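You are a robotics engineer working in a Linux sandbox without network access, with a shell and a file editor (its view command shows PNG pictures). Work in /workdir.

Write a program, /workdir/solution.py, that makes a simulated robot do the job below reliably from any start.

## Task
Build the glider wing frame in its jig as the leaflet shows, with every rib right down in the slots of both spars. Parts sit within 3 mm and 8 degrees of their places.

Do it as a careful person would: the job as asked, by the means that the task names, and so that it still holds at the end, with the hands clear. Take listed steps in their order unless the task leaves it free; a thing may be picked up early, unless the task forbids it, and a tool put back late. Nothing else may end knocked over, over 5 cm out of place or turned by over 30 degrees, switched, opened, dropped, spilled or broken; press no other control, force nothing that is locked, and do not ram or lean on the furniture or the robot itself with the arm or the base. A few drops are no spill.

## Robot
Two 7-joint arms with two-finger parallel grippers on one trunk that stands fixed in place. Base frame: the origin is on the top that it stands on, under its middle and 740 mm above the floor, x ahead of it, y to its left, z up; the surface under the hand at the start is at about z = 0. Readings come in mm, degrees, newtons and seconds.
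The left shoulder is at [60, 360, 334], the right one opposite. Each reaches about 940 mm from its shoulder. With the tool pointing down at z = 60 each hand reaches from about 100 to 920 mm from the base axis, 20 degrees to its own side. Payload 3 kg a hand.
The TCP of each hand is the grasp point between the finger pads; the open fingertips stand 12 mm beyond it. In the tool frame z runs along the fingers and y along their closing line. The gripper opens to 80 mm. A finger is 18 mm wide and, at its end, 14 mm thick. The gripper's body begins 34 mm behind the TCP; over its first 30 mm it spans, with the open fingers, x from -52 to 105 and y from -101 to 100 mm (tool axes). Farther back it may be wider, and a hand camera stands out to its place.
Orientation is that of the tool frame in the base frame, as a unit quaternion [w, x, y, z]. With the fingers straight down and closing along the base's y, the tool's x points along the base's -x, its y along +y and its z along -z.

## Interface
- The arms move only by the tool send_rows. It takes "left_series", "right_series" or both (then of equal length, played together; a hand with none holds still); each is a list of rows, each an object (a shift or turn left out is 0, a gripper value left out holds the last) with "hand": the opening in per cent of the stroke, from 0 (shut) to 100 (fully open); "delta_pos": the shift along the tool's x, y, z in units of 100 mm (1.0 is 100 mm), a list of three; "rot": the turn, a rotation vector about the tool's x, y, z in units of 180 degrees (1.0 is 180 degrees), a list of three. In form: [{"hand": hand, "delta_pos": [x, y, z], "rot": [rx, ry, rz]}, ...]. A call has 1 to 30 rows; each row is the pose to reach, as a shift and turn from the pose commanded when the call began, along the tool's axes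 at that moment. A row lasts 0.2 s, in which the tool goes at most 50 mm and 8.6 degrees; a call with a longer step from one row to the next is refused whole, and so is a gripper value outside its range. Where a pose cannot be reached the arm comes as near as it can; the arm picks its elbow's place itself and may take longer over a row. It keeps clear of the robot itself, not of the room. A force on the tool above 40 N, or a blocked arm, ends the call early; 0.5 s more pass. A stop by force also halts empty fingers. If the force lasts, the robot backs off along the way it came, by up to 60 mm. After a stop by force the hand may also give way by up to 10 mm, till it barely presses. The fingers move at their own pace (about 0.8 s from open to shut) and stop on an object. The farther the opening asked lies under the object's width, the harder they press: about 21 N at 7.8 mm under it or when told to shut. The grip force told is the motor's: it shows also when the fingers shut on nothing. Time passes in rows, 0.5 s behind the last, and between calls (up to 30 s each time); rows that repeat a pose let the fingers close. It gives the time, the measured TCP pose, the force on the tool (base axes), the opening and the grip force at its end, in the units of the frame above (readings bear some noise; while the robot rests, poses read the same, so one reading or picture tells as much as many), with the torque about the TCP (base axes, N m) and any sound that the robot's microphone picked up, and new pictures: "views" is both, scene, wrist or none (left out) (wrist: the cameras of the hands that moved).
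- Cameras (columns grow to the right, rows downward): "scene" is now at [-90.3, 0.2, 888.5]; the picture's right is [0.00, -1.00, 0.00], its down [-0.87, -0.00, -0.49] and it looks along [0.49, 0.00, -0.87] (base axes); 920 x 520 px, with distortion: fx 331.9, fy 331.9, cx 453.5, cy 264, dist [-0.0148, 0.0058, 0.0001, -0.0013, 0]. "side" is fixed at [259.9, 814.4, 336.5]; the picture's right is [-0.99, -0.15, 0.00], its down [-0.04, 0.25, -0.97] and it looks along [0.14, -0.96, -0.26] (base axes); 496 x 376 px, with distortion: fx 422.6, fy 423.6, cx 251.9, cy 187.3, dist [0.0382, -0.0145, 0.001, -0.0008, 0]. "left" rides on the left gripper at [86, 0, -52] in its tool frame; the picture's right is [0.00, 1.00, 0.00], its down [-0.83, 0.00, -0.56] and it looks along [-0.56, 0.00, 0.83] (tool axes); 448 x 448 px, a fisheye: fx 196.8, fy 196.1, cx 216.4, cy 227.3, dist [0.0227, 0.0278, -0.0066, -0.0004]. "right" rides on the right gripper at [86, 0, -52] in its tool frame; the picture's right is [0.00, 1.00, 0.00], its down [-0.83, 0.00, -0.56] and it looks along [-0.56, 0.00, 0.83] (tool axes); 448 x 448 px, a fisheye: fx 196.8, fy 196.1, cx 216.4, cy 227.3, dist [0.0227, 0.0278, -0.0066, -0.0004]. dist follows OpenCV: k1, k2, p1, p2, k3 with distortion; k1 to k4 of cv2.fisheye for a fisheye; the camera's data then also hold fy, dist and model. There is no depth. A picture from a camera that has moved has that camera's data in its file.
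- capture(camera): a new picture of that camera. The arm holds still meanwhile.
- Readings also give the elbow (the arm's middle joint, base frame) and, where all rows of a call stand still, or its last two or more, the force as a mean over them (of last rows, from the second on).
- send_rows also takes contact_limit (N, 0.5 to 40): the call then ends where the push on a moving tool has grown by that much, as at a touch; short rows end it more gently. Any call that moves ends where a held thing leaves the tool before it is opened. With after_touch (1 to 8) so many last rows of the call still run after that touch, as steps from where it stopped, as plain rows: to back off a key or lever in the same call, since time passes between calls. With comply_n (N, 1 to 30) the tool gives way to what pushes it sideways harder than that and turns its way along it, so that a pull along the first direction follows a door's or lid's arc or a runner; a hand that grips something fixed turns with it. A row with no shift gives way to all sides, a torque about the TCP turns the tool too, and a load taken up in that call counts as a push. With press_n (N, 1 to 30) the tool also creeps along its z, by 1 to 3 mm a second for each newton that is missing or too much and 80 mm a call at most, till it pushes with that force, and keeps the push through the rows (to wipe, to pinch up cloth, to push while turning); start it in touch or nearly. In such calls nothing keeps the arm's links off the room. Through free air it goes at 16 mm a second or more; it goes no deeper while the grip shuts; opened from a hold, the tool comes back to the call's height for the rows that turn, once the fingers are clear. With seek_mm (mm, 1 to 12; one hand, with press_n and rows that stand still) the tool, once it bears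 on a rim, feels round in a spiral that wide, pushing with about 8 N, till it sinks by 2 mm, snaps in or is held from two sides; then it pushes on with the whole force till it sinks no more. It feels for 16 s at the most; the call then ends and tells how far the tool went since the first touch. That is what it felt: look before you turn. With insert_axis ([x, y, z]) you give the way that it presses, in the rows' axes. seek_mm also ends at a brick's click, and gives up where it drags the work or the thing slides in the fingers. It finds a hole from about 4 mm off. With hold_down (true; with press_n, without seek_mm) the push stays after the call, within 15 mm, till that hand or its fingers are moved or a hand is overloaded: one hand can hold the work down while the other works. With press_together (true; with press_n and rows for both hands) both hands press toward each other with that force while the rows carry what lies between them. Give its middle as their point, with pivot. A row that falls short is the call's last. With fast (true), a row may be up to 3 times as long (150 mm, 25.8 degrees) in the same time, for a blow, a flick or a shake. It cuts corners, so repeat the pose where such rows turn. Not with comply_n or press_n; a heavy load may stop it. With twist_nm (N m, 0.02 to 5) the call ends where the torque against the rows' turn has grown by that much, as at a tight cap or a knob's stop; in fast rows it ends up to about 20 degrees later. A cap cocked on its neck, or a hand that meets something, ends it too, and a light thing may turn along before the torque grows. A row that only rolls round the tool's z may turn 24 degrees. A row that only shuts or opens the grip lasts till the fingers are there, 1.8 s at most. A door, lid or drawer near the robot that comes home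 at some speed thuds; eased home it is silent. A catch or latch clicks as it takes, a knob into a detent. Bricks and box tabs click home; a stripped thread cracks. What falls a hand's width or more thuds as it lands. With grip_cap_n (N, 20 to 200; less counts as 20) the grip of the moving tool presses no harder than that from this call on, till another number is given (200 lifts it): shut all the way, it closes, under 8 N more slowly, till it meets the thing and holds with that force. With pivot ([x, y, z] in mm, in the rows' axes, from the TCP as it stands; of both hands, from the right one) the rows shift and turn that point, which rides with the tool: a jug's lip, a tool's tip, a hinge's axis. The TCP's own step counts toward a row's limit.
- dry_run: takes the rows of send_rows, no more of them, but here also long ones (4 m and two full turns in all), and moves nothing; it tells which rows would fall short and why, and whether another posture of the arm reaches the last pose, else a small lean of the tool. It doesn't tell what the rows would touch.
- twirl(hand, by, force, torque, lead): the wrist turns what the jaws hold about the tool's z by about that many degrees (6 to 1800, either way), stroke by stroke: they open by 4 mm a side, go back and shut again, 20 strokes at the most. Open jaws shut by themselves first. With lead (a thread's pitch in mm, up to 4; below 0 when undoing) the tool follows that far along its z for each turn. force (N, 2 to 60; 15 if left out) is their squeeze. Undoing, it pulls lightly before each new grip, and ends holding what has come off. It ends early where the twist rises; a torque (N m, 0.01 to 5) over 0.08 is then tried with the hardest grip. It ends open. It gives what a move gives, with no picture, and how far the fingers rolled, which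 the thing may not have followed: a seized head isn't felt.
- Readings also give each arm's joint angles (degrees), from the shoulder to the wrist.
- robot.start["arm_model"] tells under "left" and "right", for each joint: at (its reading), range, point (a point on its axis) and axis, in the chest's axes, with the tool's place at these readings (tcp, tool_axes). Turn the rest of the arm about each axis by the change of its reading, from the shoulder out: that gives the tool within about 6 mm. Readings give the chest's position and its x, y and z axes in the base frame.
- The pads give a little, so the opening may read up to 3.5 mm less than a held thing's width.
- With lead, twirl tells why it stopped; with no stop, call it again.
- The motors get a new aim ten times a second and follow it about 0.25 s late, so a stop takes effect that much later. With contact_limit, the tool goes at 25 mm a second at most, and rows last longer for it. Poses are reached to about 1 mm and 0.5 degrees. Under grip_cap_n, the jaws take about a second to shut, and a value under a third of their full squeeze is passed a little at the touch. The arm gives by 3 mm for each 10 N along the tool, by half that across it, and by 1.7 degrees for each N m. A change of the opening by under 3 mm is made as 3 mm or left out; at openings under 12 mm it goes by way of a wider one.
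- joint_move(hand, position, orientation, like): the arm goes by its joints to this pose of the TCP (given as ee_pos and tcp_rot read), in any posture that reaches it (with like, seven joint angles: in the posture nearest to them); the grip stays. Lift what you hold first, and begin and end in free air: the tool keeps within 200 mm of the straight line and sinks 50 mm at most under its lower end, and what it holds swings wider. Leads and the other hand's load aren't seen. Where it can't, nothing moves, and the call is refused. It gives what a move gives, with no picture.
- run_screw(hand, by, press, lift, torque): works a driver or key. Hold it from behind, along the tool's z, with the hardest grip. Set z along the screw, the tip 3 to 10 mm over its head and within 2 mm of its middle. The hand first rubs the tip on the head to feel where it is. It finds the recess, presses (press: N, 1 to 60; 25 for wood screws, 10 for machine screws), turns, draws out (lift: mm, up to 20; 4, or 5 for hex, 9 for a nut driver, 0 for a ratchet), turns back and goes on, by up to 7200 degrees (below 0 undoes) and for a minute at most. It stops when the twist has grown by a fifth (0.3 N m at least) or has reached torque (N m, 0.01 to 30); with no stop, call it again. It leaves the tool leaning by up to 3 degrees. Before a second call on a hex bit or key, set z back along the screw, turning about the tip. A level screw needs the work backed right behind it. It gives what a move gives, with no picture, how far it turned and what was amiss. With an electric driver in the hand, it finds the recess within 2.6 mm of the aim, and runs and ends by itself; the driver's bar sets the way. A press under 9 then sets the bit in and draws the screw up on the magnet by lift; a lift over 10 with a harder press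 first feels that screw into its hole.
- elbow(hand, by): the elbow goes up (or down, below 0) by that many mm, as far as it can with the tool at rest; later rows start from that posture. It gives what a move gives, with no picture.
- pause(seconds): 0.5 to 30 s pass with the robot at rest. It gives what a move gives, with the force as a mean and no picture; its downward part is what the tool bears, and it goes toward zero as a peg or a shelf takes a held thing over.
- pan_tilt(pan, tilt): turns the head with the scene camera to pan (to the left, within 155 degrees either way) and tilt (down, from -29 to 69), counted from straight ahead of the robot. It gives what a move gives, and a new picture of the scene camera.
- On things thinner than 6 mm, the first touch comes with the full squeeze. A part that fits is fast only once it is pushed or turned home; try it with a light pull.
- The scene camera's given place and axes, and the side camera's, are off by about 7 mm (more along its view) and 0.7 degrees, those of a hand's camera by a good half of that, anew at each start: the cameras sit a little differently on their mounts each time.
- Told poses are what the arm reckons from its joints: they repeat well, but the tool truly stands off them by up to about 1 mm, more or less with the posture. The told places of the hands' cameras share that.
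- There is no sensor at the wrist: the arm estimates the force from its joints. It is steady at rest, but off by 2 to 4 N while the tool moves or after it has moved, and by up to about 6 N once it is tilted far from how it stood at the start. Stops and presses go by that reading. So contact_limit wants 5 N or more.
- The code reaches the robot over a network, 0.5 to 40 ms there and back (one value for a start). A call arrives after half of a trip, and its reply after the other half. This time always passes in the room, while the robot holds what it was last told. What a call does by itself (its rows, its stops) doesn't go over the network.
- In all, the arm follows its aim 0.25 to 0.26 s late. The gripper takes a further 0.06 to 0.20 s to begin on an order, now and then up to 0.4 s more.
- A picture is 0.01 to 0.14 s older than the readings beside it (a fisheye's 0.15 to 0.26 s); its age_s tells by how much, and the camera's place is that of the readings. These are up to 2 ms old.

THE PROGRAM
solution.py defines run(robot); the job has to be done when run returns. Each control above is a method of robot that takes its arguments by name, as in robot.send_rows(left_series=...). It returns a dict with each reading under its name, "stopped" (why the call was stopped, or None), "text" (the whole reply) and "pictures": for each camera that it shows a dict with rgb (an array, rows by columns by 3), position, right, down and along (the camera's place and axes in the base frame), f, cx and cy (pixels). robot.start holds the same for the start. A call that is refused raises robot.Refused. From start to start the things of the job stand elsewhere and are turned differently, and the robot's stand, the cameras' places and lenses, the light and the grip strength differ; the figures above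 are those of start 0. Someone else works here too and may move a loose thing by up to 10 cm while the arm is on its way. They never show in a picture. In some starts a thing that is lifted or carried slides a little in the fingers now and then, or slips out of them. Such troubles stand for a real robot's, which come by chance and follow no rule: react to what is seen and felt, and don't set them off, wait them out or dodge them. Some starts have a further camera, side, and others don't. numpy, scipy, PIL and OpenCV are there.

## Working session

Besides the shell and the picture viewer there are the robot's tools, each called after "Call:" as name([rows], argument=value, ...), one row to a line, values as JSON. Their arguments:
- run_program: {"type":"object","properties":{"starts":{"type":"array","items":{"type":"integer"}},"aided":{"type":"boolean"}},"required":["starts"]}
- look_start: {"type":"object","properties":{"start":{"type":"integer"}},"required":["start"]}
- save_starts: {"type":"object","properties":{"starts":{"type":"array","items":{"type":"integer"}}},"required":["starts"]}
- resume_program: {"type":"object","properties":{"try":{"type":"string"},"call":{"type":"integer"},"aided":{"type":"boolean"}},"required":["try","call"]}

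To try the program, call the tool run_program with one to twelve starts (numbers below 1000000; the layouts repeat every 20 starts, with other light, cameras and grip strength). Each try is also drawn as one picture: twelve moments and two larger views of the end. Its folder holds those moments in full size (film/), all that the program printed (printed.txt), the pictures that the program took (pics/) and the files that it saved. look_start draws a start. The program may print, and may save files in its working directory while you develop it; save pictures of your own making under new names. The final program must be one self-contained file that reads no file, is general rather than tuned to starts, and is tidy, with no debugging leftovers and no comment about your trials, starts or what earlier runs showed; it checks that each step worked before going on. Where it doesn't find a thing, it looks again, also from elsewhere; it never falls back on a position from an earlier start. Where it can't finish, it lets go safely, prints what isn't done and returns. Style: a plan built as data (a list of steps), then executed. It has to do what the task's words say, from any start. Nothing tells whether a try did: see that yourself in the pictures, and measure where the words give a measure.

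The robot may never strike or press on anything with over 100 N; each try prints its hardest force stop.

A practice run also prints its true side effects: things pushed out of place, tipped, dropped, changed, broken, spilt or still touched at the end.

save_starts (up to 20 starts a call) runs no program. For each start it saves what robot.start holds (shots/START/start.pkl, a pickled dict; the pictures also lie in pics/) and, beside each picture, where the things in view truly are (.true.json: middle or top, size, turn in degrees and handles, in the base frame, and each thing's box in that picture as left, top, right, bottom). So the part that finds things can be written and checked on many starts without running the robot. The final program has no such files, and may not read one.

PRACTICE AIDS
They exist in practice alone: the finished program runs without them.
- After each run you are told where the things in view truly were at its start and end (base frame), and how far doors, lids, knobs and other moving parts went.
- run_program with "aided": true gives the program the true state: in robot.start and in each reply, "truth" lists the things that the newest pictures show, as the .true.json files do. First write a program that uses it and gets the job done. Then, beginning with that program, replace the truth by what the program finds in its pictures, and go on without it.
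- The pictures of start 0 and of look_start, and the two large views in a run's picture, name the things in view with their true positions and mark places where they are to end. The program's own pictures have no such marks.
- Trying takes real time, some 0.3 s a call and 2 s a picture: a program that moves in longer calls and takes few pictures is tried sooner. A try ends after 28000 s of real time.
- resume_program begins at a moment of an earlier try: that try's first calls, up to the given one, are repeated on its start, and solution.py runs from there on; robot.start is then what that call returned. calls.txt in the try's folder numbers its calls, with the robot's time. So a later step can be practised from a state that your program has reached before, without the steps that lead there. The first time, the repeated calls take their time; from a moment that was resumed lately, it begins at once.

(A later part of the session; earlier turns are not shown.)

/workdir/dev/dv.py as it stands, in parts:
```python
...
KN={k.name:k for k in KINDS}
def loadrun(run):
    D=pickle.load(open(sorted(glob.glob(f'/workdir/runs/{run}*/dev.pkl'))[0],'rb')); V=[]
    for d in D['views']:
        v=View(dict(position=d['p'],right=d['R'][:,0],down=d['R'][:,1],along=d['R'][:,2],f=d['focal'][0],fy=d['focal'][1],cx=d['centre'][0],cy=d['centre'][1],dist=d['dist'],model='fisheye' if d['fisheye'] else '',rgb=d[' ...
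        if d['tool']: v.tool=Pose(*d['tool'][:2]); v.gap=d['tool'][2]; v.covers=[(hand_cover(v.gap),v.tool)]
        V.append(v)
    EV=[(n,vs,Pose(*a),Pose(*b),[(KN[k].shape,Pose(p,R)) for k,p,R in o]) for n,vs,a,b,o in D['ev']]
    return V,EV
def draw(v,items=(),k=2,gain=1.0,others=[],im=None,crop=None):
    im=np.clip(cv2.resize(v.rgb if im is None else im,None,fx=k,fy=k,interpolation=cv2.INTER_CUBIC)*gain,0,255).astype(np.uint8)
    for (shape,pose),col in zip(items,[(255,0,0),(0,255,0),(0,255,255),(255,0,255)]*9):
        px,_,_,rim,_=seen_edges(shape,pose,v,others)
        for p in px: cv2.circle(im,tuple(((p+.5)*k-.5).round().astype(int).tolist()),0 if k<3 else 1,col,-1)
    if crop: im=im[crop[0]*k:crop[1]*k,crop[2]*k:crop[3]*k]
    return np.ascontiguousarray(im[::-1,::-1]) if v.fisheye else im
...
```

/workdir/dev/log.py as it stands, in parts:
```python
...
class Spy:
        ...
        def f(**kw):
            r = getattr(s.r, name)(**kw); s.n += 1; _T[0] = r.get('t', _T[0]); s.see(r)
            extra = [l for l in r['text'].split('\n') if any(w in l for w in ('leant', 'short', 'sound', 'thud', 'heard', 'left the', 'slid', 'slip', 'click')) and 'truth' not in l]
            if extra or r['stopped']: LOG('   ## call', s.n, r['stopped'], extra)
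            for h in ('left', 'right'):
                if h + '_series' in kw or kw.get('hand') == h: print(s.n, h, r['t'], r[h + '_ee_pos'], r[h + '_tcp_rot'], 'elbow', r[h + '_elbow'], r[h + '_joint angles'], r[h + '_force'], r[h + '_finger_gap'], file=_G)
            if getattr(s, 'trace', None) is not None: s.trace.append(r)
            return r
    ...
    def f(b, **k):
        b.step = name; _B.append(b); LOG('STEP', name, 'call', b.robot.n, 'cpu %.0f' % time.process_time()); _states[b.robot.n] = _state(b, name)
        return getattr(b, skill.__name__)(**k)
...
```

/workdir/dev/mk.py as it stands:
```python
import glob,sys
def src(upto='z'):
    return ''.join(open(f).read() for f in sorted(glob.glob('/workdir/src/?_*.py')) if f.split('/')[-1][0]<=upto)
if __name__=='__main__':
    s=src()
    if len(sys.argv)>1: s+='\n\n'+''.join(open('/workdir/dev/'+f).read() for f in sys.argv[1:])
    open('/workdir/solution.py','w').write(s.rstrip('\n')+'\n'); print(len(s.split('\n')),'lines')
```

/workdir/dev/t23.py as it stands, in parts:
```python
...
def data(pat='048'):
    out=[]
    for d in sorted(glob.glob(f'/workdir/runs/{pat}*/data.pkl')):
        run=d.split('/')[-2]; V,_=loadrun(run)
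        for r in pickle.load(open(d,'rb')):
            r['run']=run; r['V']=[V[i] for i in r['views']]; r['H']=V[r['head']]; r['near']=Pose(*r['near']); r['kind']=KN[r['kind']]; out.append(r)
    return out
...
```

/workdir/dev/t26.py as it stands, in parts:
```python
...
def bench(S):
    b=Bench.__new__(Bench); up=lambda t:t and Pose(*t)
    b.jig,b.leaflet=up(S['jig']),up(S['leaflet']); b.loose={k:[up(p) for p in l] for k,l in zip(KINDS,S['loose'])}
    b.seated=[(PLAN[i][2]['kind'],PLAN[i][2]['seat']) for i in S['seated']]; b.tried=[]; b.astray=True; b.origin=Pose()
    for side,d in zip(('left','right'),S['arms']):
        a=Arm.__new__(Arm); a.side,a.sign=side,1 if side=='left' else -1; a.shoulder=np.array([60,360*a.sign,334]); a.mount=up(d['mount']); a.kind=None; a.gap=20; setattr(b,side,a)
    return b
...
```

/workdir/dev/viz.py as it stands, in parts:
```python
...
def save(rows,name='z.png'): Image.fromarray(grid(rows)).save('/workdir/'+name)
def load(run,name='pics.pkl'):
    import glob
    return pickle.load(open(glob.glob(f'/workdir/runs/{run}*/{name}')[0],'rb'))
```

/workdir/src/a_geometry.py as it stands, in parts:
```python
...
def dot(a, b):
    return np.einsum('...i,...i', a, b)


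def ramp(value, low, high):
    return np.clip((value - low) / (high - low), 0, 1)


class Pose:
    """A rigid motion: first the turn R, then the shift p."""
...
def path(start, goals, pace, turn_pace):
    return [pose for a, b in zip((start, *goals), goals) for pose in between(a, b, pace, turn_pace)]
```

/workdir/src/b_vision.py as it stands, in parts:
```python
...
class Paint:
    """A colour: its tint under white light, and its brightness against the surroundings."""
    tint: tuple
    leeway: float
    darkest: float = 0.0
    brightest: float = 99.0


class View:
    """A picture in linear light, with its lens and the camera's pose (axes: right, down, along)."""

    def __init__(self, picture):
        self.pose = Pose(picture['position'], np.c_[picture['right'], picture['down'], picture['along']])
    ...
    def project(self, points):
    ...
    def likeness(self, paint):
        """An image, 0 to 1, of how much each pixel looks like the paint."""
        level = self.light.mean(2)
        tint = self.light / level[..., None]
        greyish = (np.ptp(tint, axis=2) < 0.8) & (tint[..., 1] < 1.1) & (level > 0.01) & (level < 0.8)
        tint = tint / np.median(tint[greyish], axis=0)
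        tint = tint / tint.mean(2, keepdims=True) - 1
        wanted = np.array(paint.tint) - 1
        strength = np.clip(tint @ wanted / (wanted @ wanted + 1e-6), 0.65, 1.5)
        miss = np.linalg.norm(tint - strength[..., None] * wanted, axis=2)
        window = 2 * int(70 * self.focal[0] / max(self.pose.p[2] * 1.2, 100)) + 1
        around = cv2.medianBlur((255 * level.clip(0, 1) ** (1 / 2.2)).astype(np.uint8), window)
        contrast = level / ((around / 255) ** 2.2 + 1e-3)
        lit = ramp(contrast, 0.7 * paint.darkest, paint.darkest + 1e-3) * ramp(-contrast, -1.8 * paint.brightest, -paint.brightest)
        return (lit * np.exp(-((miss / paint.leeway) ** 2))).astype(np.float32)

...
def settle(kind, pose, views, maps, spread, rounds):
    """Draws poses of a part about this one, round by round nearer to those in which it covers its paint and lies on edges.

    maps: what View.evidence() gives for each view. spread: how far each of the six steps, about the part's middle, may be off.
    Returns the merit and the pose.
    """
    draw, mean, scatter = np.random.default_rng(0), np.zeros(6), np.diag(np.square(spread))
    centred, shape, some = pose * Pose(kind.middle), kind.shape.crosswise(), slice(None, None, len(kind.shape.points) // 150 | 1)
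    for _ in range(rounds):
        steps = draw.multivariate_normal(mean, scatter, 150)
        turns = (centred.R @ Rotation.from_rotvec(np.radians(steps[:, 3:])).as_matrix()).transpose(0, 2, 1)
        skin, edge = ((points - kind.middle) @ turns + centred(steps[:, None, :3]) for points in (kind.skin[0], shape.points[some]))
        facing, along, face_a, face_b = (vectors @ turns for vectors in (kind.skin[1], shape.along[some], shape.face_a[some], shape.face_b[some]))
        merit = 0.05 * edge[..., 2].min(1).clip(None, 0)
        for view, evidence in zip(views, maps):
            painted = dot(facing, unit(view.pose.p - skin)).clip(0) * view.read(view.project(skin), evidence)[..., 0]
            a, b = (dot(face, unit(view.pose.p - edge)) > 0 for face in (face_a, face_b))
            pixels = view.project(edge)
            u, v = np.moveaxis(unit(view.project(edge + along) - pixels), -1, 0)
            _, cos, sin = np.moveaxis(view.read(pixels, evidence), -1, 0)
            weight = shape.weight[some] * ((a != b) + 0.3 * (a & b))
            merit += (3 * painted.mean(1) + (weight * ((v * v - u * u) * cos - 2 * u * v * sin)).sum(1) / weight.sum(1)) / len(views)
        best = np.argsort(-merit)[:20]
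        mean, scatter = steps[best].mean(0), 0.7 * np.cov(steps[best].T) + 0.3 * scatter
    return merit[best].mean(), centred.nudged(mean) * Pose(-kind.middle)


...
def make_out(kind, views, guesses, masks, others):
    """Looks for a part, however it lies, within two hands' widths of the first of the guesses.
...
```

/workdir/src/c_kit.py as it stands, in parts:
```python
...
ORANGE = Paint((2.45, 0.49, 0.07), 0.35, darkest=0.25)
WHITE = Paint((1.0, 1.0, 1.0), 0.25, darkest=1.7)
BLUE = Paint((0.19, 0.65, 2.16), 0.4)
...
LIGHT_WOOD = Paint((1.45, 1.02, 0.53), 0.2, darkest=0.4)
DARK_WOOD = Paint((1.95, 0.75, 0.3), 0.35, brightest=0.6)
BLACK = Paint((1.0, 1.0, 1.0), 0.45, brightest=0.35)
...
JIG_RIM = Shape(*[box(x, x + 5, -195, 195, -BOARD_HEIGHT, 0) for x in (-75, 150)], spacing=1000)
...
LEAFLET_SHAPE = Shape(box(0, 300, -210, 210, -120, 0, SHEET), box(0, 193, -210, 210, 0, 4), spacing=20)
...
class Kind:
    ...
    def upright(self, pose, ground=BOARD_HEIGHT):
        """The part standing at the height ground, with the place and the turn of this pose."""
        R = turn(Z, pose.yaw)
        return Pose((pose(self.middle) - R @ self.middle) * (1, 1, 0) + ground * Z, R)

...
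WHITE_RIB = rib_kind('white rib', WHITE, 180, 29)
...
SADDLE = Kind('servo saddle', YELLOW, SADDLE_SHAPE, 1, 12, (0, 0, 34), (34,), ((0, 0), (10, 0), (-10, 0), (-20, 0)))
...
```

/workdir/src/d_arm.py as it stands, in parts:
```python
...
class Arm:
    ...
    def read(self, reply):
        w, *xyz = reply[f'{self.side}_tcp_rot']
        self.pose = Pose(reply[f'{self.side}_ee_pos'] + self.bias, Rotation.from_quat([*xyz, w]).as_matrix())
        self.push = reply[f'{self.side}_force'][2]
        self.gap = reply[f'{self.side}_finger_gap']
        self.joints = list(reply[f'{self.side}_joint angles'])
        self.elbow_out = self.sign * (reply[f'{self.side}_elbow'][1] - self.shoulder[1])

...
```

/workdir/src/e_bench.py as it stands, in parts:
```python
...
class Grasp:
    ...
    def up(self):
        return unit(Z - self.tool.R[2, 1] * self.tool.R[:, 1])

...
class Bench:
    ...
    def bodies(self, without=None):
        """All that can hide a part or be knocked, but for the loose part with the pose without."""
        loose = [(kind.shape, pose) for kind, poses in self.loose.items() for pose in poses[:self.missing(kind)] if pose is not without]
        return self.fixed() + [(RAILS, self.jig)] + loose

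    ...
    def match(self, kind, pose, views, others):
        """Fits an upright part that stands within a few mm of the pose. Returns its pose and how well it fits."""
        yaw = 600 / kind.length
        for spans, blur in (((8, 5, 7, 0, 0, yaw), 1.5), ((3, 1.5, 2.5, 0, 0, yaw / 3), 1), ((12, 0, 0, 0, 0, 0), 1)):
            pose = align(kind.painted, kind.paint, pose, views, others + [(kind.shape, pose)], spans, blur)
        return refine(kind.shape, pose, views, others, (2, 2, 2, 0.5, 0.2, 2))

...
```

View /workdir/z.png

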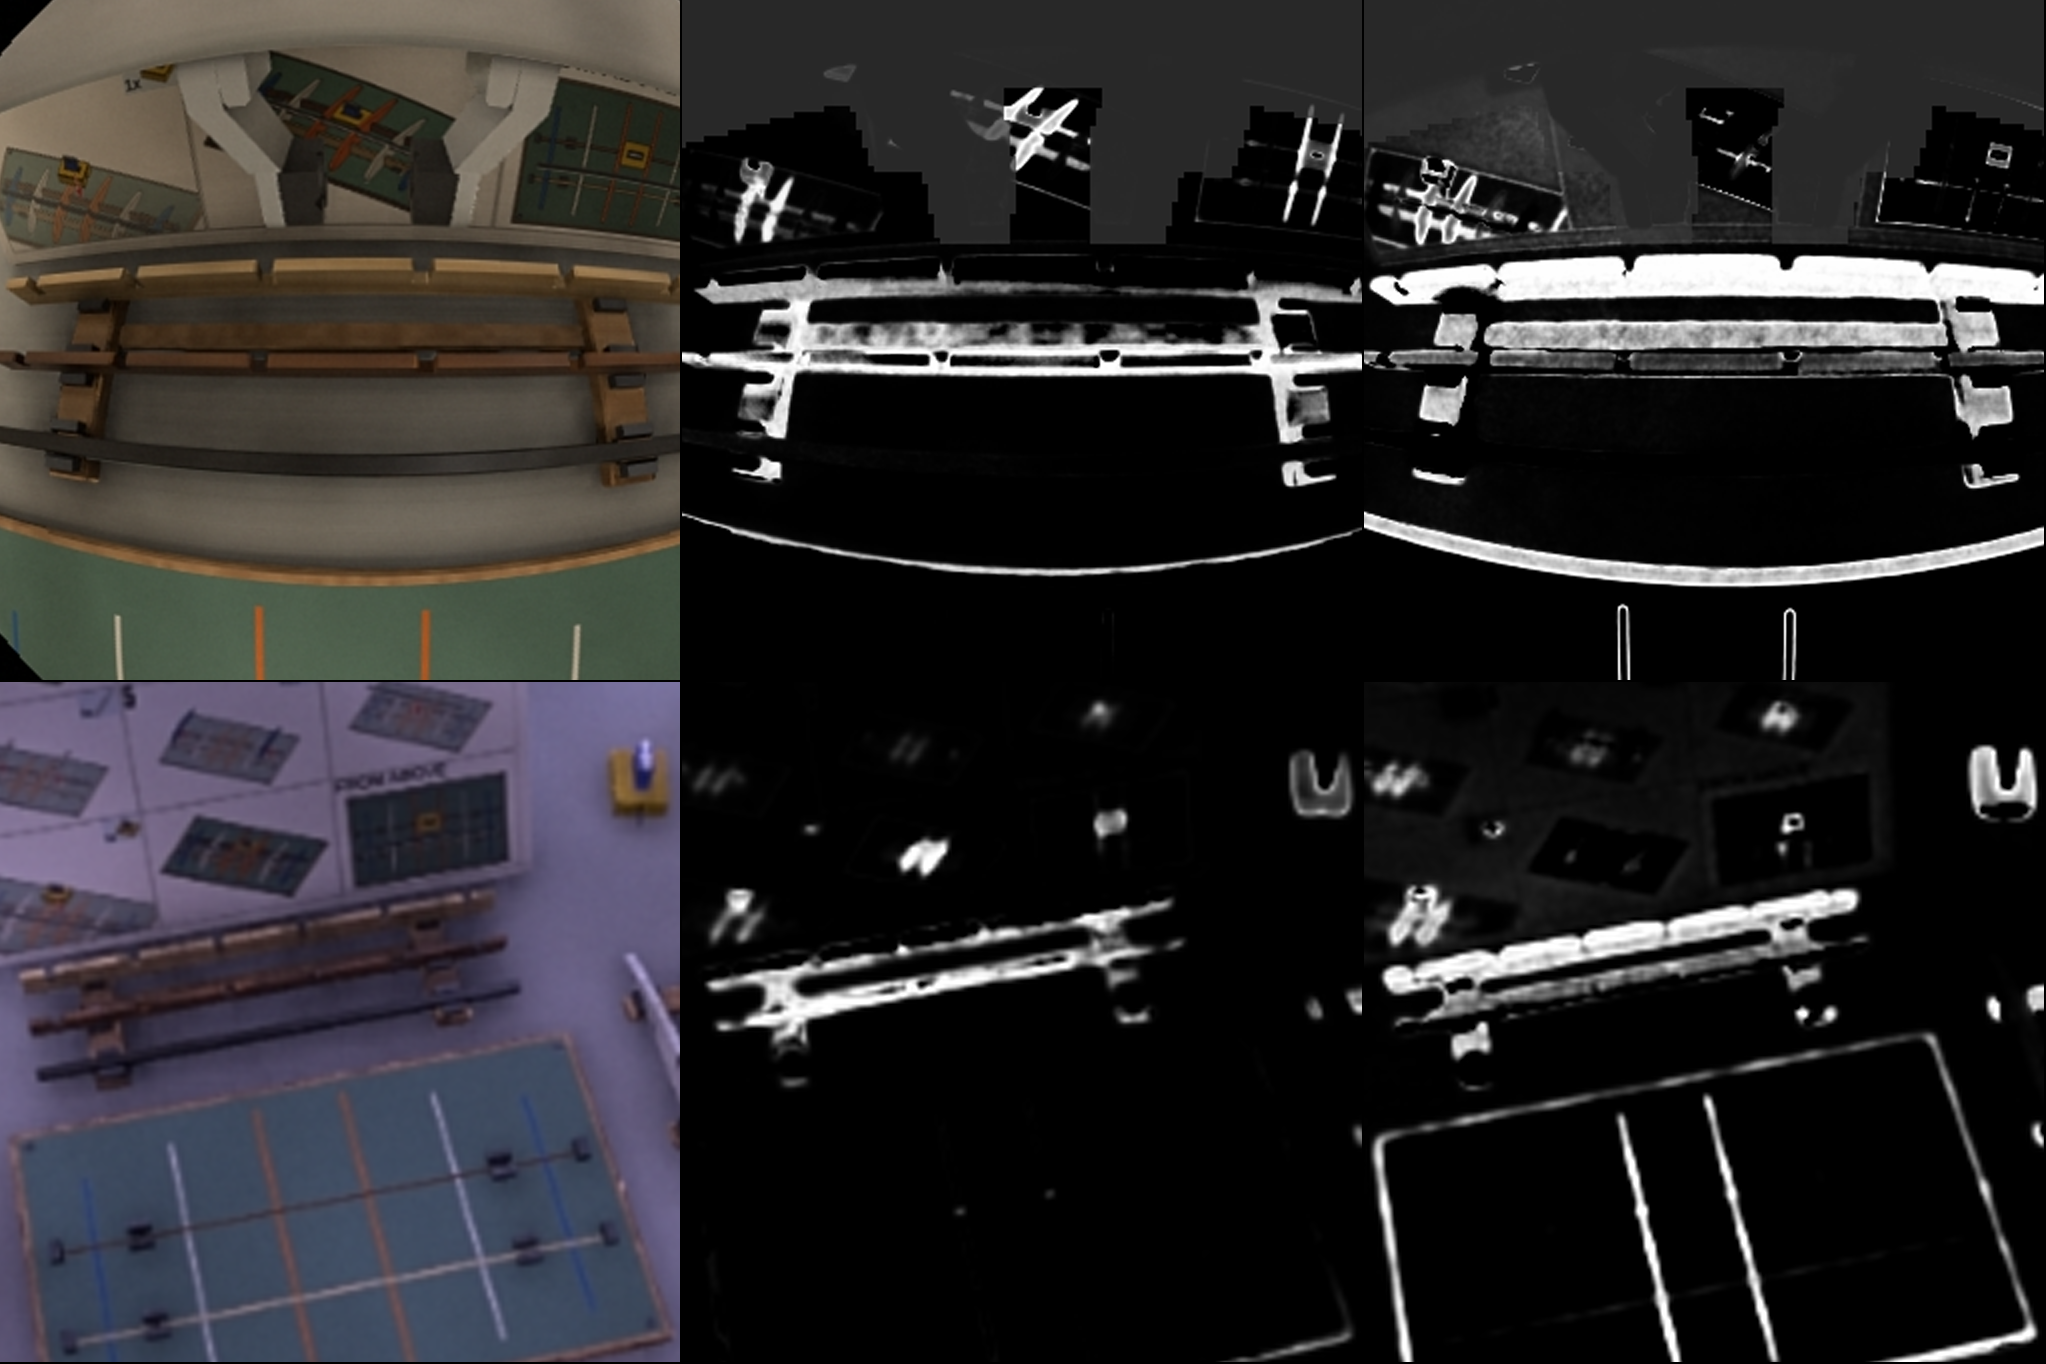

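```bash
cd /workdir/dev && cat > t30.py <<'E'
from dv import *
import os,re
RUNS=[os.path.basename(d) for d in sorted(glob.glob('/workdir/runs/0*')) if re.match(r'0(26|27|43|46|51)',os.path.basename(d)) and os.path.exists(d+'/dev.pkl')]
def cols(v):
    level = v.light.mean(2); tint = v.light / level[..., None]
    greyish = (np.ptp(tint, axis=2) < 0.8) & (tint[..., 1] < 1.1) & (level > 0.01) & (level < 0.8)
    tint = tint / np.median(tint[greyish], axis=0); tint = tint / tint.mean(2, keepdims=True)
    window = 2 * int(70 * v.focal[0] / max(v.pose.p[2] * 1.2, 100)) + 1
    out=[]
    for lv in (level,np.where(greyish,level,np.median(level[greyish]))):
        around = cv2.medianBlur((255 * lv.clip(0, 1) ** (1 / 2.2)).astype(np.uint8), window); out.append(level / ((around / 255) ** 2.2 + 1e-3))
    return np.dstack([tint]+out).astype(np.float32)
if __name__=='__main__':
  for r in RUNS:
    try: V,EV=loadrun(r+'/')
    except Exception as e: V,EV=loadrun(r)
    e=[e for e in EV if e[0]=='rear spar']
    if not e: continue
    Yj=-105 if int(r.split('start')[1])%20 in (2,8,14) else -55
    out=[]
    for v in (V[e[0][1][0]],[w for w in V if not w.fisheye][1]):
        C=cols(v)
        for x,h in ((521,20),(485,14)):
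            ys=Yj+np.array([-60,-50,-10,0,10,50,60,70,-70])
            side=np.sign(v.pose.p[0]-x)
            for pts in ([(x,y,10+h) for y in ys],[(x+2.5*side,y,10+h/2) for y in ys]):
                m=np.median(v.read(v.project(np.array(pts,float)),C),0); t=m[:3]-1
                out.append('%3.0f %.2f %.2f'%(np.degrees(np.arctan2(3**.5*(t[1]-t[2]),2*t[0]-t[1]-t[2])),np.linalg.norm(t),m[4]))
    print(r.ljust(12),' | '.join(out))
E
sed -i "s#f'/workdir/runs/{run}\*/dev.pkl'))\[0\]#f'/workdir/runs/{run}*/dev.pkl'),key=len)[0]#" dv.py; sed -i 's/    try: V,EV=loadrun(r+.*/    V,EV=loadrun(r)/; /except Exception as e: V/d' t30.py; echo "hand: main top | main side | rear top | rear side || head: same  (hue sat contrast)"; python t30.py
```

```text
hand: main top | main side | rear top | rear side || head: same  (hue sat contrast)
043_start22   31 0.65 0.87 |  29 0.88 0.23 |  17 1.01 0.37 |  17 1.09 0.12 |  32 0.51 0.34 |  32 0.80 0.14 |  20 0.86 0.29 |  20 0.90 0.11
043_start23   32 0.62 0.92 |  31 0.82 0.18 |  17 0.95 0.55 |  18 1.00 0.11 |  33 0.45 0.49 |  30 0.80 0.16 |  19 0.80 0.43 |  17 0.85 0.15
043_start24   33 0.33 1.23 |  30 0.37 0.23 |  16 0.71 0.34 |  16 1.07 0.06 |  32 0.47 0.51 |  29 0.80 0.15 |  19 0.68 0.50 |  17 0.65 0.14
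043_start25   32 0.61 1.02 |  28 0.85 0.22 |  18 0.94 0.68 |  17 0.90 0.12 |  35 0.43 0.77 |  29 0.79 0.21 |  19 0.84 0.39 |  15 0.76 0.13
043_start26   33 0.59 1.10 |  28 0.86 0.22 |  18 0.86 0.51 |  17 1.00 0.13 |  35 0.43 0.58 |  30 0.76 0.26 |  20 0.78 0.38 |  18 0.67 0.18
043_start27   31 0.61 0.88 |  29 0.85 0.20 |  18 0.84 0.64 |  17 0.92 0.12 |  33 0.47 0.55 |  29 0.82 0.21 |  20 0.83 0.42 |  18 0.82 0.13
051_start22   31 0.64 0.90 |  29 0.90 0.23 |  17 0.97 0.36 |  17 1.08 0.12 |  31 0.54 0.39 |  31 0.78 0.15 |  19 0.85 0.32 |  18 0.81 0.12
051_start24   32 0.59 1.39 |  27 0.93 0.15 |  17 0.94 0.46 |  16 1.05 0.07 |  32 0.41 0.64 |  29 0.82 0.14 |  19 0.69 0.53 |  17 0.68 0.14
051_start26   33 0.58 1.17 |  29 0.88 0.19 |  17 0.90 0.50 |  17 0.98 0.11 |  35 0.43 0.58 |  30 0.74 0.25 |  20 0.82 0.40 |  18 0.75 0.18
051_start28   31 0.59 0.96 |  29 0.86 0.17 |  17 0.96 0.39 |  17 1.02 0.11 |  32 0.48 0.46 |  29 0.89 0.12 |  19 0.76 0.31 |  18 0.90 0.10
051_start29   32 0.61 0.57 |  30 0.84 0.17 |  17 0.85 0.57 |  17 1.02 0.10 |  33 0.49 0.54 |  29 0.84 0.18 |  19 0.86 0.41 |  16 0.96 0.12
051_start30   32 0.56 1.13 |  29 0.87 0.15 |  17 0.91 0.55 |  16 1.00 0.12 |  34 0.41 0.55 |  29 0.88 0.18 |  20 0.70 0.50 |  15 0.88 0.15
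051_start31   32 0.64 0.84 |  28 0.90 0.20 |  17 0.93 0.33 |  16 0.95 0.08 |  33 0.46 0.63 |  29 0.84 0.17 |  19 0.85 0.48 |  17 0.78 0.14
051_start32   31 0.62 0.81 |  29 0.86 0.23 |  17 0.93 0.42 |  17 1.02 0.16 |  33 0.49 0.54 |  30 0.84 0.21 |  20 0.86 0.45 |  18 0.95 0.16
051_start34   31 0.65 1.17 |  30 0.80 0.34 |  18 0.89 0.57 |  19 0.82 0.16 |  34 0.52 1.87 |  24 0.73 0.52 |  16 0.72 0.45 |   5 0.68 0.16
051_start35   35 0.58 0.90 |  29 0.83 0.23 |  17 0.93 0.54 |  18 0.98 0.13 |  36 0.42 0.65 |  30 0.76 0.20 |  20 0.84 0.42 |  17 0.81 0.13
051_start36   31 0.60 0.90 |  29 0.87 0.22 |  17 0.92 0.35 |  17 1.09 0.11 |  34 0.45 0.43 |  31 0.79 0.18 |  20 0.84 0.31 |  18 0.84 0.16
051_start8    31 0.61 1.27 |  30 0.83 0.24 |  18 0.92 0.45 |  18 1.01 0.14 |  33 0.46 0.52 |  30 0.87 0.13 |  19 0.85 0.36 |  17 1.03 0.09
```

```bash
cd /workdir && python - <<'E'
def sub(f,a,b):
    s=open(f).read(); assert s.count(a)==1,(f,a,s.count(a)); open(f,'w').write(s.replace(a,b))
sub('src/b_vision.py','''        around = cv2.medianBlur((255 * level.clip(0, 1) ** (1 / 2.2)).astype(np.uint8), window)
''','''        table = np.where(greyish, level, np.median(level[greyish]))
        around = cv2.medianBlur((255 * table ** (1 / 2.2)).astype(np.uint8), window)
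''')
sub('src/c_kit.py',"DARK_WOOD = Paint((1.95, 0.75, 0.3), 0.35, brightest=0.6)","DARK_WOOD = Paint((1.74, 0.83, 0.43), 0.16, brightest=0.7)")
E
cd dev && cat > t29.py <<'E'
from dv import *
from t30 import cols
from t23 import data
V,EV=loadrun('051_start32')
D=[r for r in data() if r['kind'] is WHITE_RIB]
print([list(r) for r in D][:1])
vs=[V[i] for i in (30,31,91,92)]+[r['views'][j] for r in D for j in (0,1)][:8]
def c(v):
    x=cols(v)[...,4]; im=cv2.applyColorMap((np.clip((np.log2(x)+1)/3,0,1)*255).astype(np.uint8),cv2.COLORMAP_TURBO)[...,::-1]; return draw(v,k=1,im=np.ascontiguousarray(im))[100:]
rows=[]
for k in (0,4,8): rows+=[[draw(v,k=1)[100:] for v in vs[k:k+4]],[c(v) for v in vs[k:k+4]]]
save(rows)
E
python t29.py; cat t23.py t25.py
```

```text
[['kind', 'near', 'truth', 'views', 'head', 'state', 'run', 'V', 'H']]
from dv import *
def data(pat='048'):
    out=[]
    for d in sorted(glob.glob(f'/workdir/runs/{pat}*/data.pkl')):
        run=d.split('/')[-2]; V,_=loadrun(run)
        for r in pickle.load(open(d,'rb')):
            r['run']=run; r['V']=[V[i] for i in r['views']]; r['H']=V[r['head']]; r['near']=Pose(*r['near']); r['kind']=KN[r['kind']]; out.append(r)
    return out
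if __name__=='__main__':
    D=data()
    pick=[r for r in D if r['run']=='048_start2']
    save([[draw(v,k=1,gain=1.3) for v in pick[i]['V']] for i in (0,1,4,6)])
from t24 import bench
from t23 import *
import time,os
if __name__=='__main__':
    D=data(); sel=[int(a) for a in sys.argv[1:]]; ims=[]; out={}
    for i,r in enumerate(D):
        if sel and i not in sel: continue
        b=bench(r['state']); k=r['kind']; t0=time.time(); t=r['truth']
        masks=[(JIG_RIM,b.jig),(LEAFLET_SHAPE,b.leaflet)]+[(s,p) for s,p in b.bodies() if s is k.shape]
        line=''
        for vs in (r['V'][:2],r['V'][2:]):
            if len(vs)<2: continue
            g=[k.upright(r['near'])] if not line else [p]
            fits=make_out(k,vs,g,masks,b.bodies()); p,s=fits[0]; c=p((0,0,20) if k is SADDLE else k.middle)
            other=[f[1] for f in fits if np.linalg.norm(f[0](k.middle)-p(k.middle))>5 or abs(f[0].R[:,2]@p.R[:,2])<0.95]
            line+=' | %.2f (%.2f) err %s tilt %.0f/%d yaw %.0f/%.0f'%(s,max(other+[0]),(c-t['centre']).round(1),np.degrees(np.arccos(p.R[2,2].clip(-1,1))),t['tilt'],p.yaw,t['yaw'])
        out[i]=(p.p,p.R)
        print(i,k.name,line,'%.0fs'%(time.time()-t0),flush=True)
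        ims.append([draw(v,[(k.shape,p)],1,1.3) for v in r['V']])
    if sel: save(ims[:4])
    else: pickle.dump(out,open('poses048.pkl','wb'))Traceback (most recent call last):
  File "/workdir/dev/t29.py", line 11, in <module>
    for k in (0,4,8): rows+=[[draw(v,k=1)[100:] for v in vs[k:k+4]],[c(v) for v in vs[k:k+4]]]
                              ~~~~^^^^^^^
  File "/workdir/dev/dv.py", line 16, in draw
    im=np.clip(cv2.resize(v.rgb if im is None else im,None,fx=k,fy=k,interpolation=cv2.INTER_CUBIC)*gain,0,255).astype(np.uint8)
                          ^^^^^
AttributeError: 'int' object has no attribute 'rgb'
```

View /workdir/z.png

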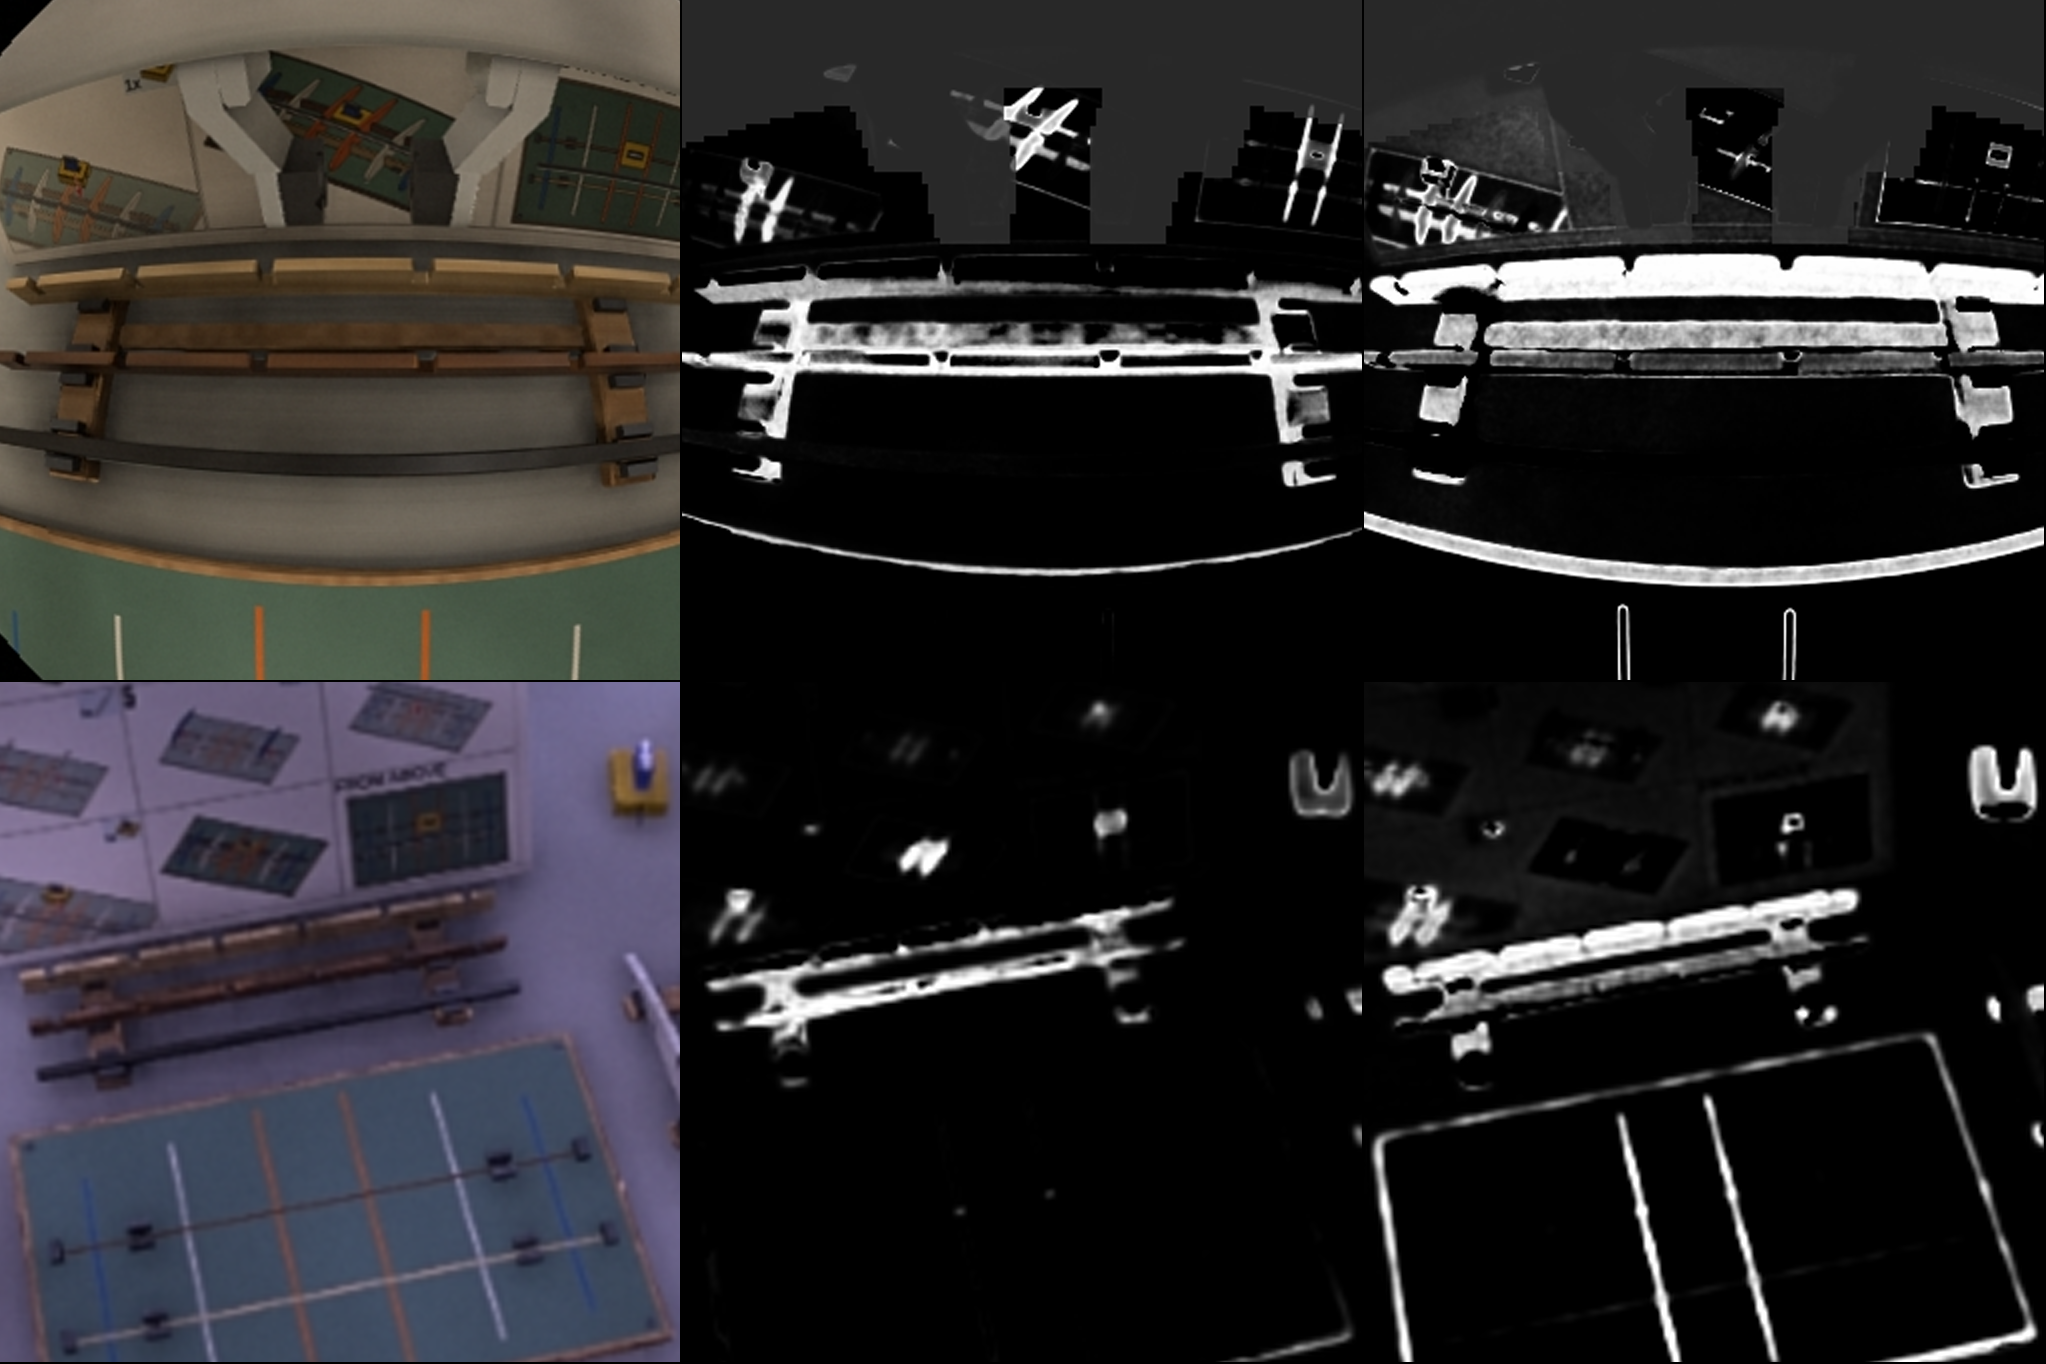

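```bash
cd /workdir/dev && sed -i "s/r\['views'\]\[j\] for r in D for j in (0,1)\]\[:8\]/r['V'][j] for r in D for j in (0,1)][:8]/" t29.py && python t29.py >/dev/null && python -c "
from PIL import Image; i=Image.open('/workdir/z.png'); i.resize((i.width*3//4,i.height*3//4),Image.LANCZOS).save('/workdir/z.png'); print('ok')"
```

```text
ok
```

View /workdir/z.png

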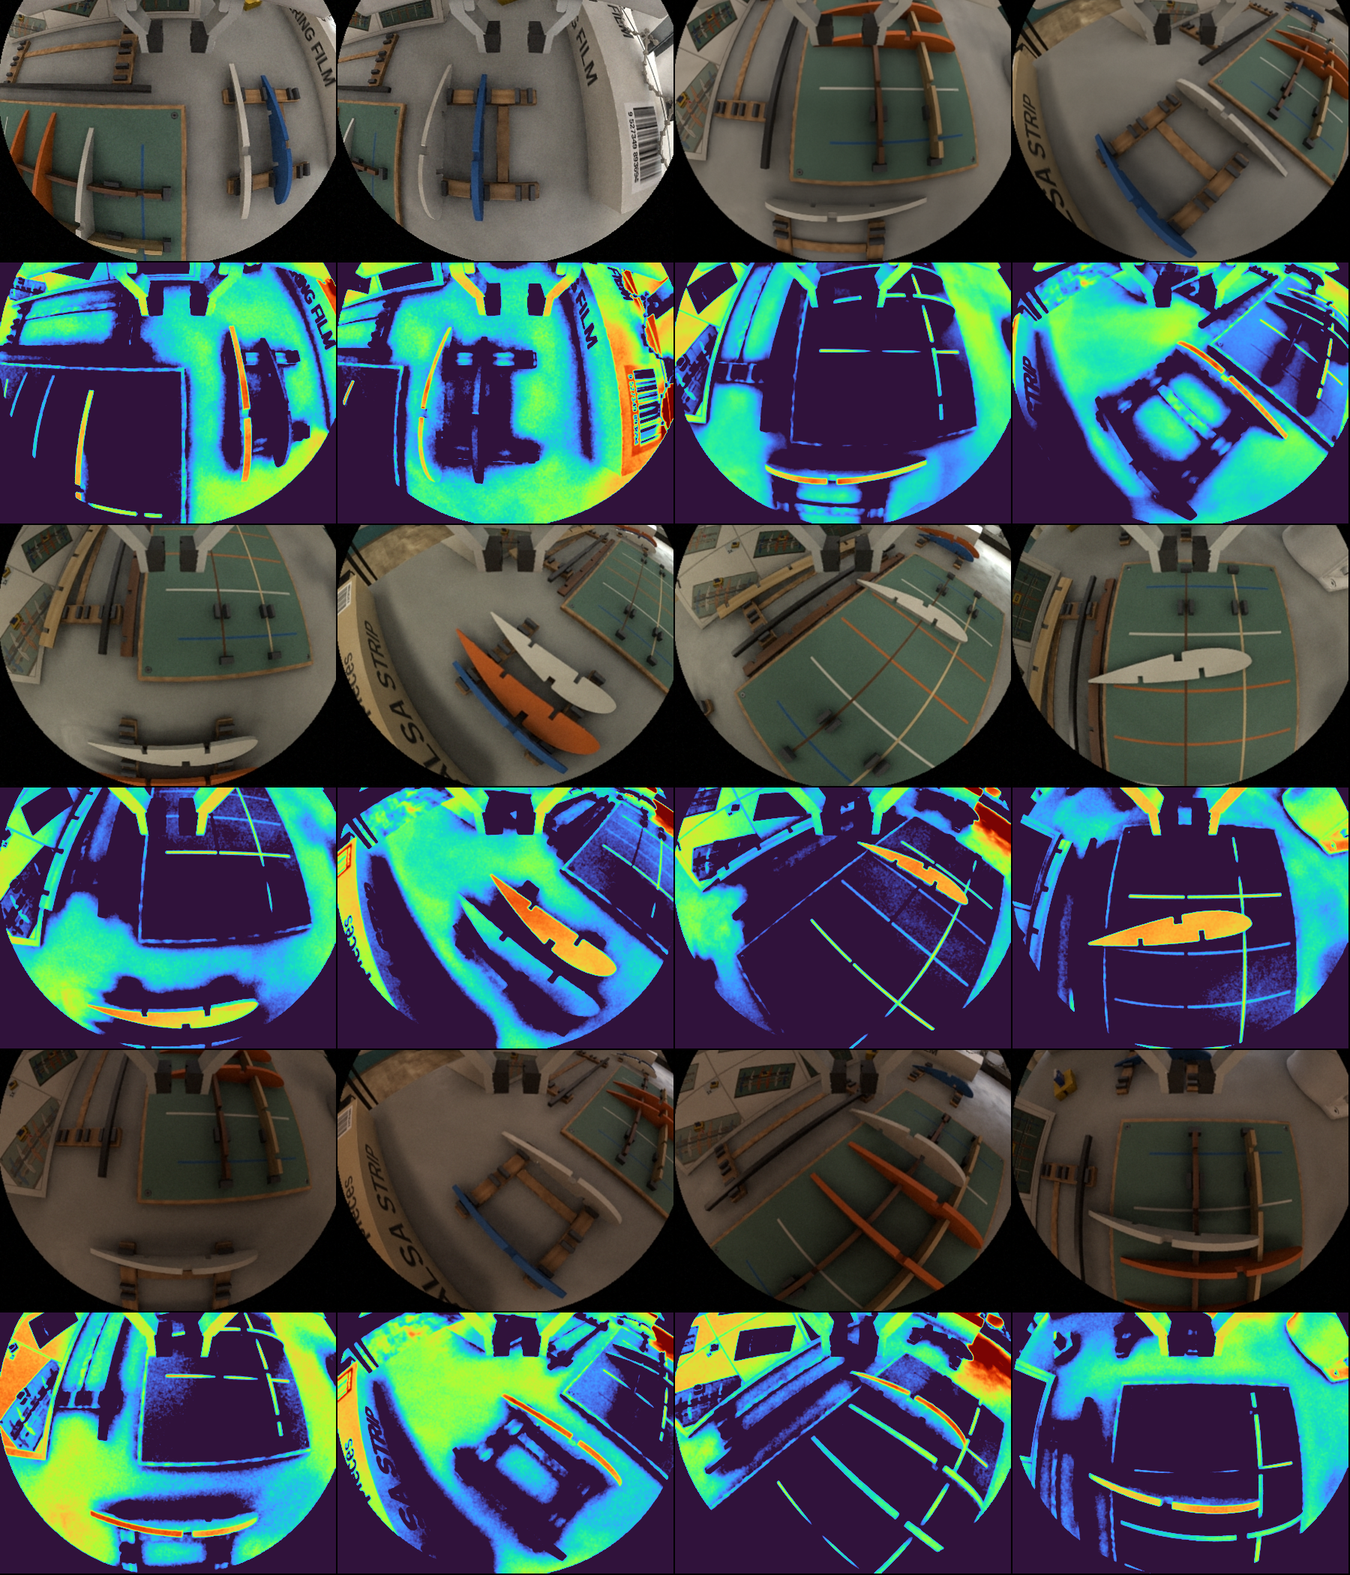

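```bash
cd /workdir && python - <<'E'
def sub(f,a,b):
    s=open(f).read(); assert s.count(a)==1,(f,a,s.count(a)); open(f,'w').write(s.replace(a,b))
sub('src/b_vision.py','''        merit = 0.05 * edge[..., 2].min(1).clip(None, 0)
''','''        merit = 0.05 * edge[..., 2].min(1).clip(None, 0)
        telling = ramp(facing[..., 2], 0.2, 0.6) if kind.paint.needs_light else 1
''')
sub('src/b_vision.py',"painted = dot(facing,","painted = telling * dot(facing,")
sub('src/b_vision.py','''    brightest: float = 99.0
''','''    brightest: float = 99.0

    @property
    def needs_light(self):
        """Whether it is told by being brighter than the table, which holds only on faces that look up."""
        return self.darkest > 1
''')
sub('src/c_kit.py',"0.25, darkest=1.7)","0.25, darkest=1.9)")
E
cd dev && cat > t31.py <<'E'
# locator regression: python t31.py KINDWORD [part/of]
from t26 import bench
from t23 import *
import time,os,re
def cases(word):
    for i,r in enumerate(data()):
        if word in r['kind'].name:
            for j,vs in enumerate((r['V'][:2],r['V'][2:])):
                if len(vs)>1: yield '048#%d.%d'%(i,j),r['kind'],vs,[r['kind'].upright(r['near'])],r['state'],(r['truth']['centre'],r['truth']['yaw'],r['truth']['tilt'])
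    for d in sorted(glob.glob('/workdir/runs/0*/dev.pkl')):
        run=d.split('/')[-2]
        if run[:3]<'049' or run[:3]=='050': continue
        M=[(i,m) for i,m in enumerate(pickle.load(open(d,'rb')).get('mo',[])) if word in m['kind'] and len(m['views'])==2]
        if M: V,_=loadrun(run)
        for i,m in M[:14]:
            yield '%s#%d'%(run,i),KN[m['kind']],[V[j] for j in m['views']],[Pose(*m['guesses'][0])],m['state'],m['truth']
if __name__=='__main__':
    part,of=map(int,(sys.argv[2] if len(sys.argv)>2 else '0/1').split('/')); sel=sys.argv[3:]; ims=[]
    for n,(name,k,vs,g,S,t) in enumerate(cases(sys.argv[1])):
        if n%of!=part or (sel and name not in sel): continue
        b=bench(S); t0=time.time()
        others=b.bodies(without=b.loose[k][0]) if not name.startswith('048') else b.bodies()
        masks=[(JIG_RIM,b.jig),(LEAFLET_SHAPE,b.leaflet)]+[(s,p) for s,p in others if s is k.shape]
        fits=make_out(k,vs,g,masks,others); p,s=fits[0]; c=p((0,0,20) if k is SADDLE else k.middle)
        other=[f[1] for f in fits if np.linalg.norm(f[0](k.middle)-p(k.middle))>5 or abs(f[0].R[:,2]@p.R[:,2])<0.95]
        print(name,k.name,'%.2f (%.2f) at %s err %s tilt %.0f/%d yaw %.0f/%.0f'%(s,max(other+[0]),c.round(),(c-t[0]).round(1),np.degrees(np.arccos(p.R[2,2].clip(-1,1))),t[2],p.yaw,t[1]),'%.0fs'%(time.time()-t0),flush=True)
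        ims.append([draw(v,[(k.shape,p)],1,1.3) for v in vs])
    if sel: save([sum(ims[i:i+2],[]) for i in range(0,len(ims),2)])
E
(OMP_NUM_THREADS=1 python t31.py white 0/2 > /tmp/a.txt & OMP_NUM_THREADS=1 python t31.py white 1/2 > /tmp/b.txt; wait); sort -V /tmp/a.txt /tmp/b.txt
```

```text
048#12.0 white rib 0.92 (0.62) at [375. 173.  13.] err [ 0.5 -0.8 -0.3] tilt 106/107 yaw 4/87 7s
048#12.1 white rib 0.91 (0.52) at [374. 173.  13.] err [ 0.3 -0.8 -0.3] tilt 106/107 yaw 4/87 7s
048#13.0 white rib 0.97 (0.62) at [ 338. -160.   11.] err [ 0.3 -0.4 -0.9] tilt 89/90 yaw 6/-59 7s
048#13.1 white rib 0.81 (0.45) at [ 339. -160.   12.] err [0.6 0.4 0.3] tilt 90/90 yaw 6/-59 7s
048#20.0 white rib 0.59 (0.22) at [373. 200.  23.] err [-0.3 -0.1 -0.3] tilt 0/0 yaw 0/-90 7s
048#20.1 white rib 0.59 (0.19) at [372. 200.  23.] err [-0.6 -0.2 -0.2] tilt 0/0 yaw 0/-90 7s
048#21.0 white rib 0.31 (0.22) at [ 353. -124.   34.] err [ 57.5 -39.1   8.6] tilt 4/0 yaw 0/-90 6s
048#21.1 white rib 0.25 (0.22) at [ 364. -124.   34.] err [ 69.4 -38.6   9.2] tilt 165/0 yaw 174/-90 7s
048#30.0 white rib 0.61 (0.21) at [371. 200.  22.] err [ 0.1 -0.3 -0.5] tilt 0/0 yaw 1/-90 7s
048#30.1 white rib 0.59 (0.23) at [371. 200.  23.] err [ 0.3 -0.2 -0.4] tilt 0/0 yaw 1/-90 7s
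051_start24#0 white rib 0.29 (0.25) at [1004.  466.   33.] err [633.1 266.1   9.7] tilt 10/0 yaw 45/-90 4s
051_start24#1 white rib 0.23 (0.21) at [730.  70.  11.] err [ 358.8 -130.3  -12.1] tilt 115/0 yaw -85/-90 6s
051_start24#3 white rib 0.05 (0.00) at [726. 174.  19.] err [354.6 -26.3  -3.9] tilt 65/0 yaw 89/-90 2s
051_start32#0 white rib 0.57 (0.24) at [ 371. -307.   23.] err [-0.9 -0.2 -0.4] tilt 16/16 yaw -0/-90 6s
051_start32#1 white rib 0.29 (0.28) at [ 381. -307.   35.] err [ 8.8 -0.2 11.9] tilt 160/16 yaw 176/-90 7s
051_start32#3 white rib 0.30 (0.25) at [ 370. -312.   38.] err [-1.6 -5.1 14.6] tilt 11/16 yaw -1/-90 7s
051_start32#4 white rib 0.56 (0.24) at [ 371. -308.   22.] err [-1.3 -0.8 -1.1] tilt 16/16 yaw -0/-90 7s
051_start32#5 white rib 0.33 (0.26) at [ 368. -311.   32.] err [  76.8 -165.1    8.5] tilt 14/0 yaw 1/-90 7s
051_start32#7 white rib 0.29 (0.29) at [ 342. -309.   38.] err [  50.6 -163.2   13.7] tilt 136/0 yaw 172/-90 6s
051_start32#8 white rib 0.34 (0.26) at [948. 476.  55.] err [581.  186.5  32.8] tilt 37/0 yaw -166/-90 6s
051_start32#9 white rib 0.35 (0.35) at [583. 380.  16.] err [215.5  90.2  -5.9] tilt 105/0 yaw -1/-90 6s
051_start32#11 white rib 0.36 (0.33) at [601. 381.  23.] err [234.4  90.7   0.7] tilt 97/0 yaw -2/-90 6s
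051_start32#12 white rib 0.53 (0.25) at [ 371. -307.   23.] err [-0.9 -0.3 -0.3] tilt 16/16 yaw -0/-90 6s
051_start32#13 white rib 0.50 (0.25) at [ 372. -308.   23.] err [-0.5 -0.6 -0.3] tilt 16/16 yaw -0/-90 7s
051_start32#15 white rib 0.48 (0.27) at [ 371. -308.   23.] err [  79.7 -162.1   -0.7] tilt 17/0 yaw -0/-90 6s
051_start32#16 white rib 0.32 (0.31) at [ 734. -542.    5.] err [ 367.5 -186.7  -17. ] tilt 83/0 yaw 90/-90 7s
051_start32#17 white rib 0.56 (0.23) at [ 371. -308.   23.] err [-0.7 -0.6 -0.3] tilt 16/16 yaw -0/-90 7s
```

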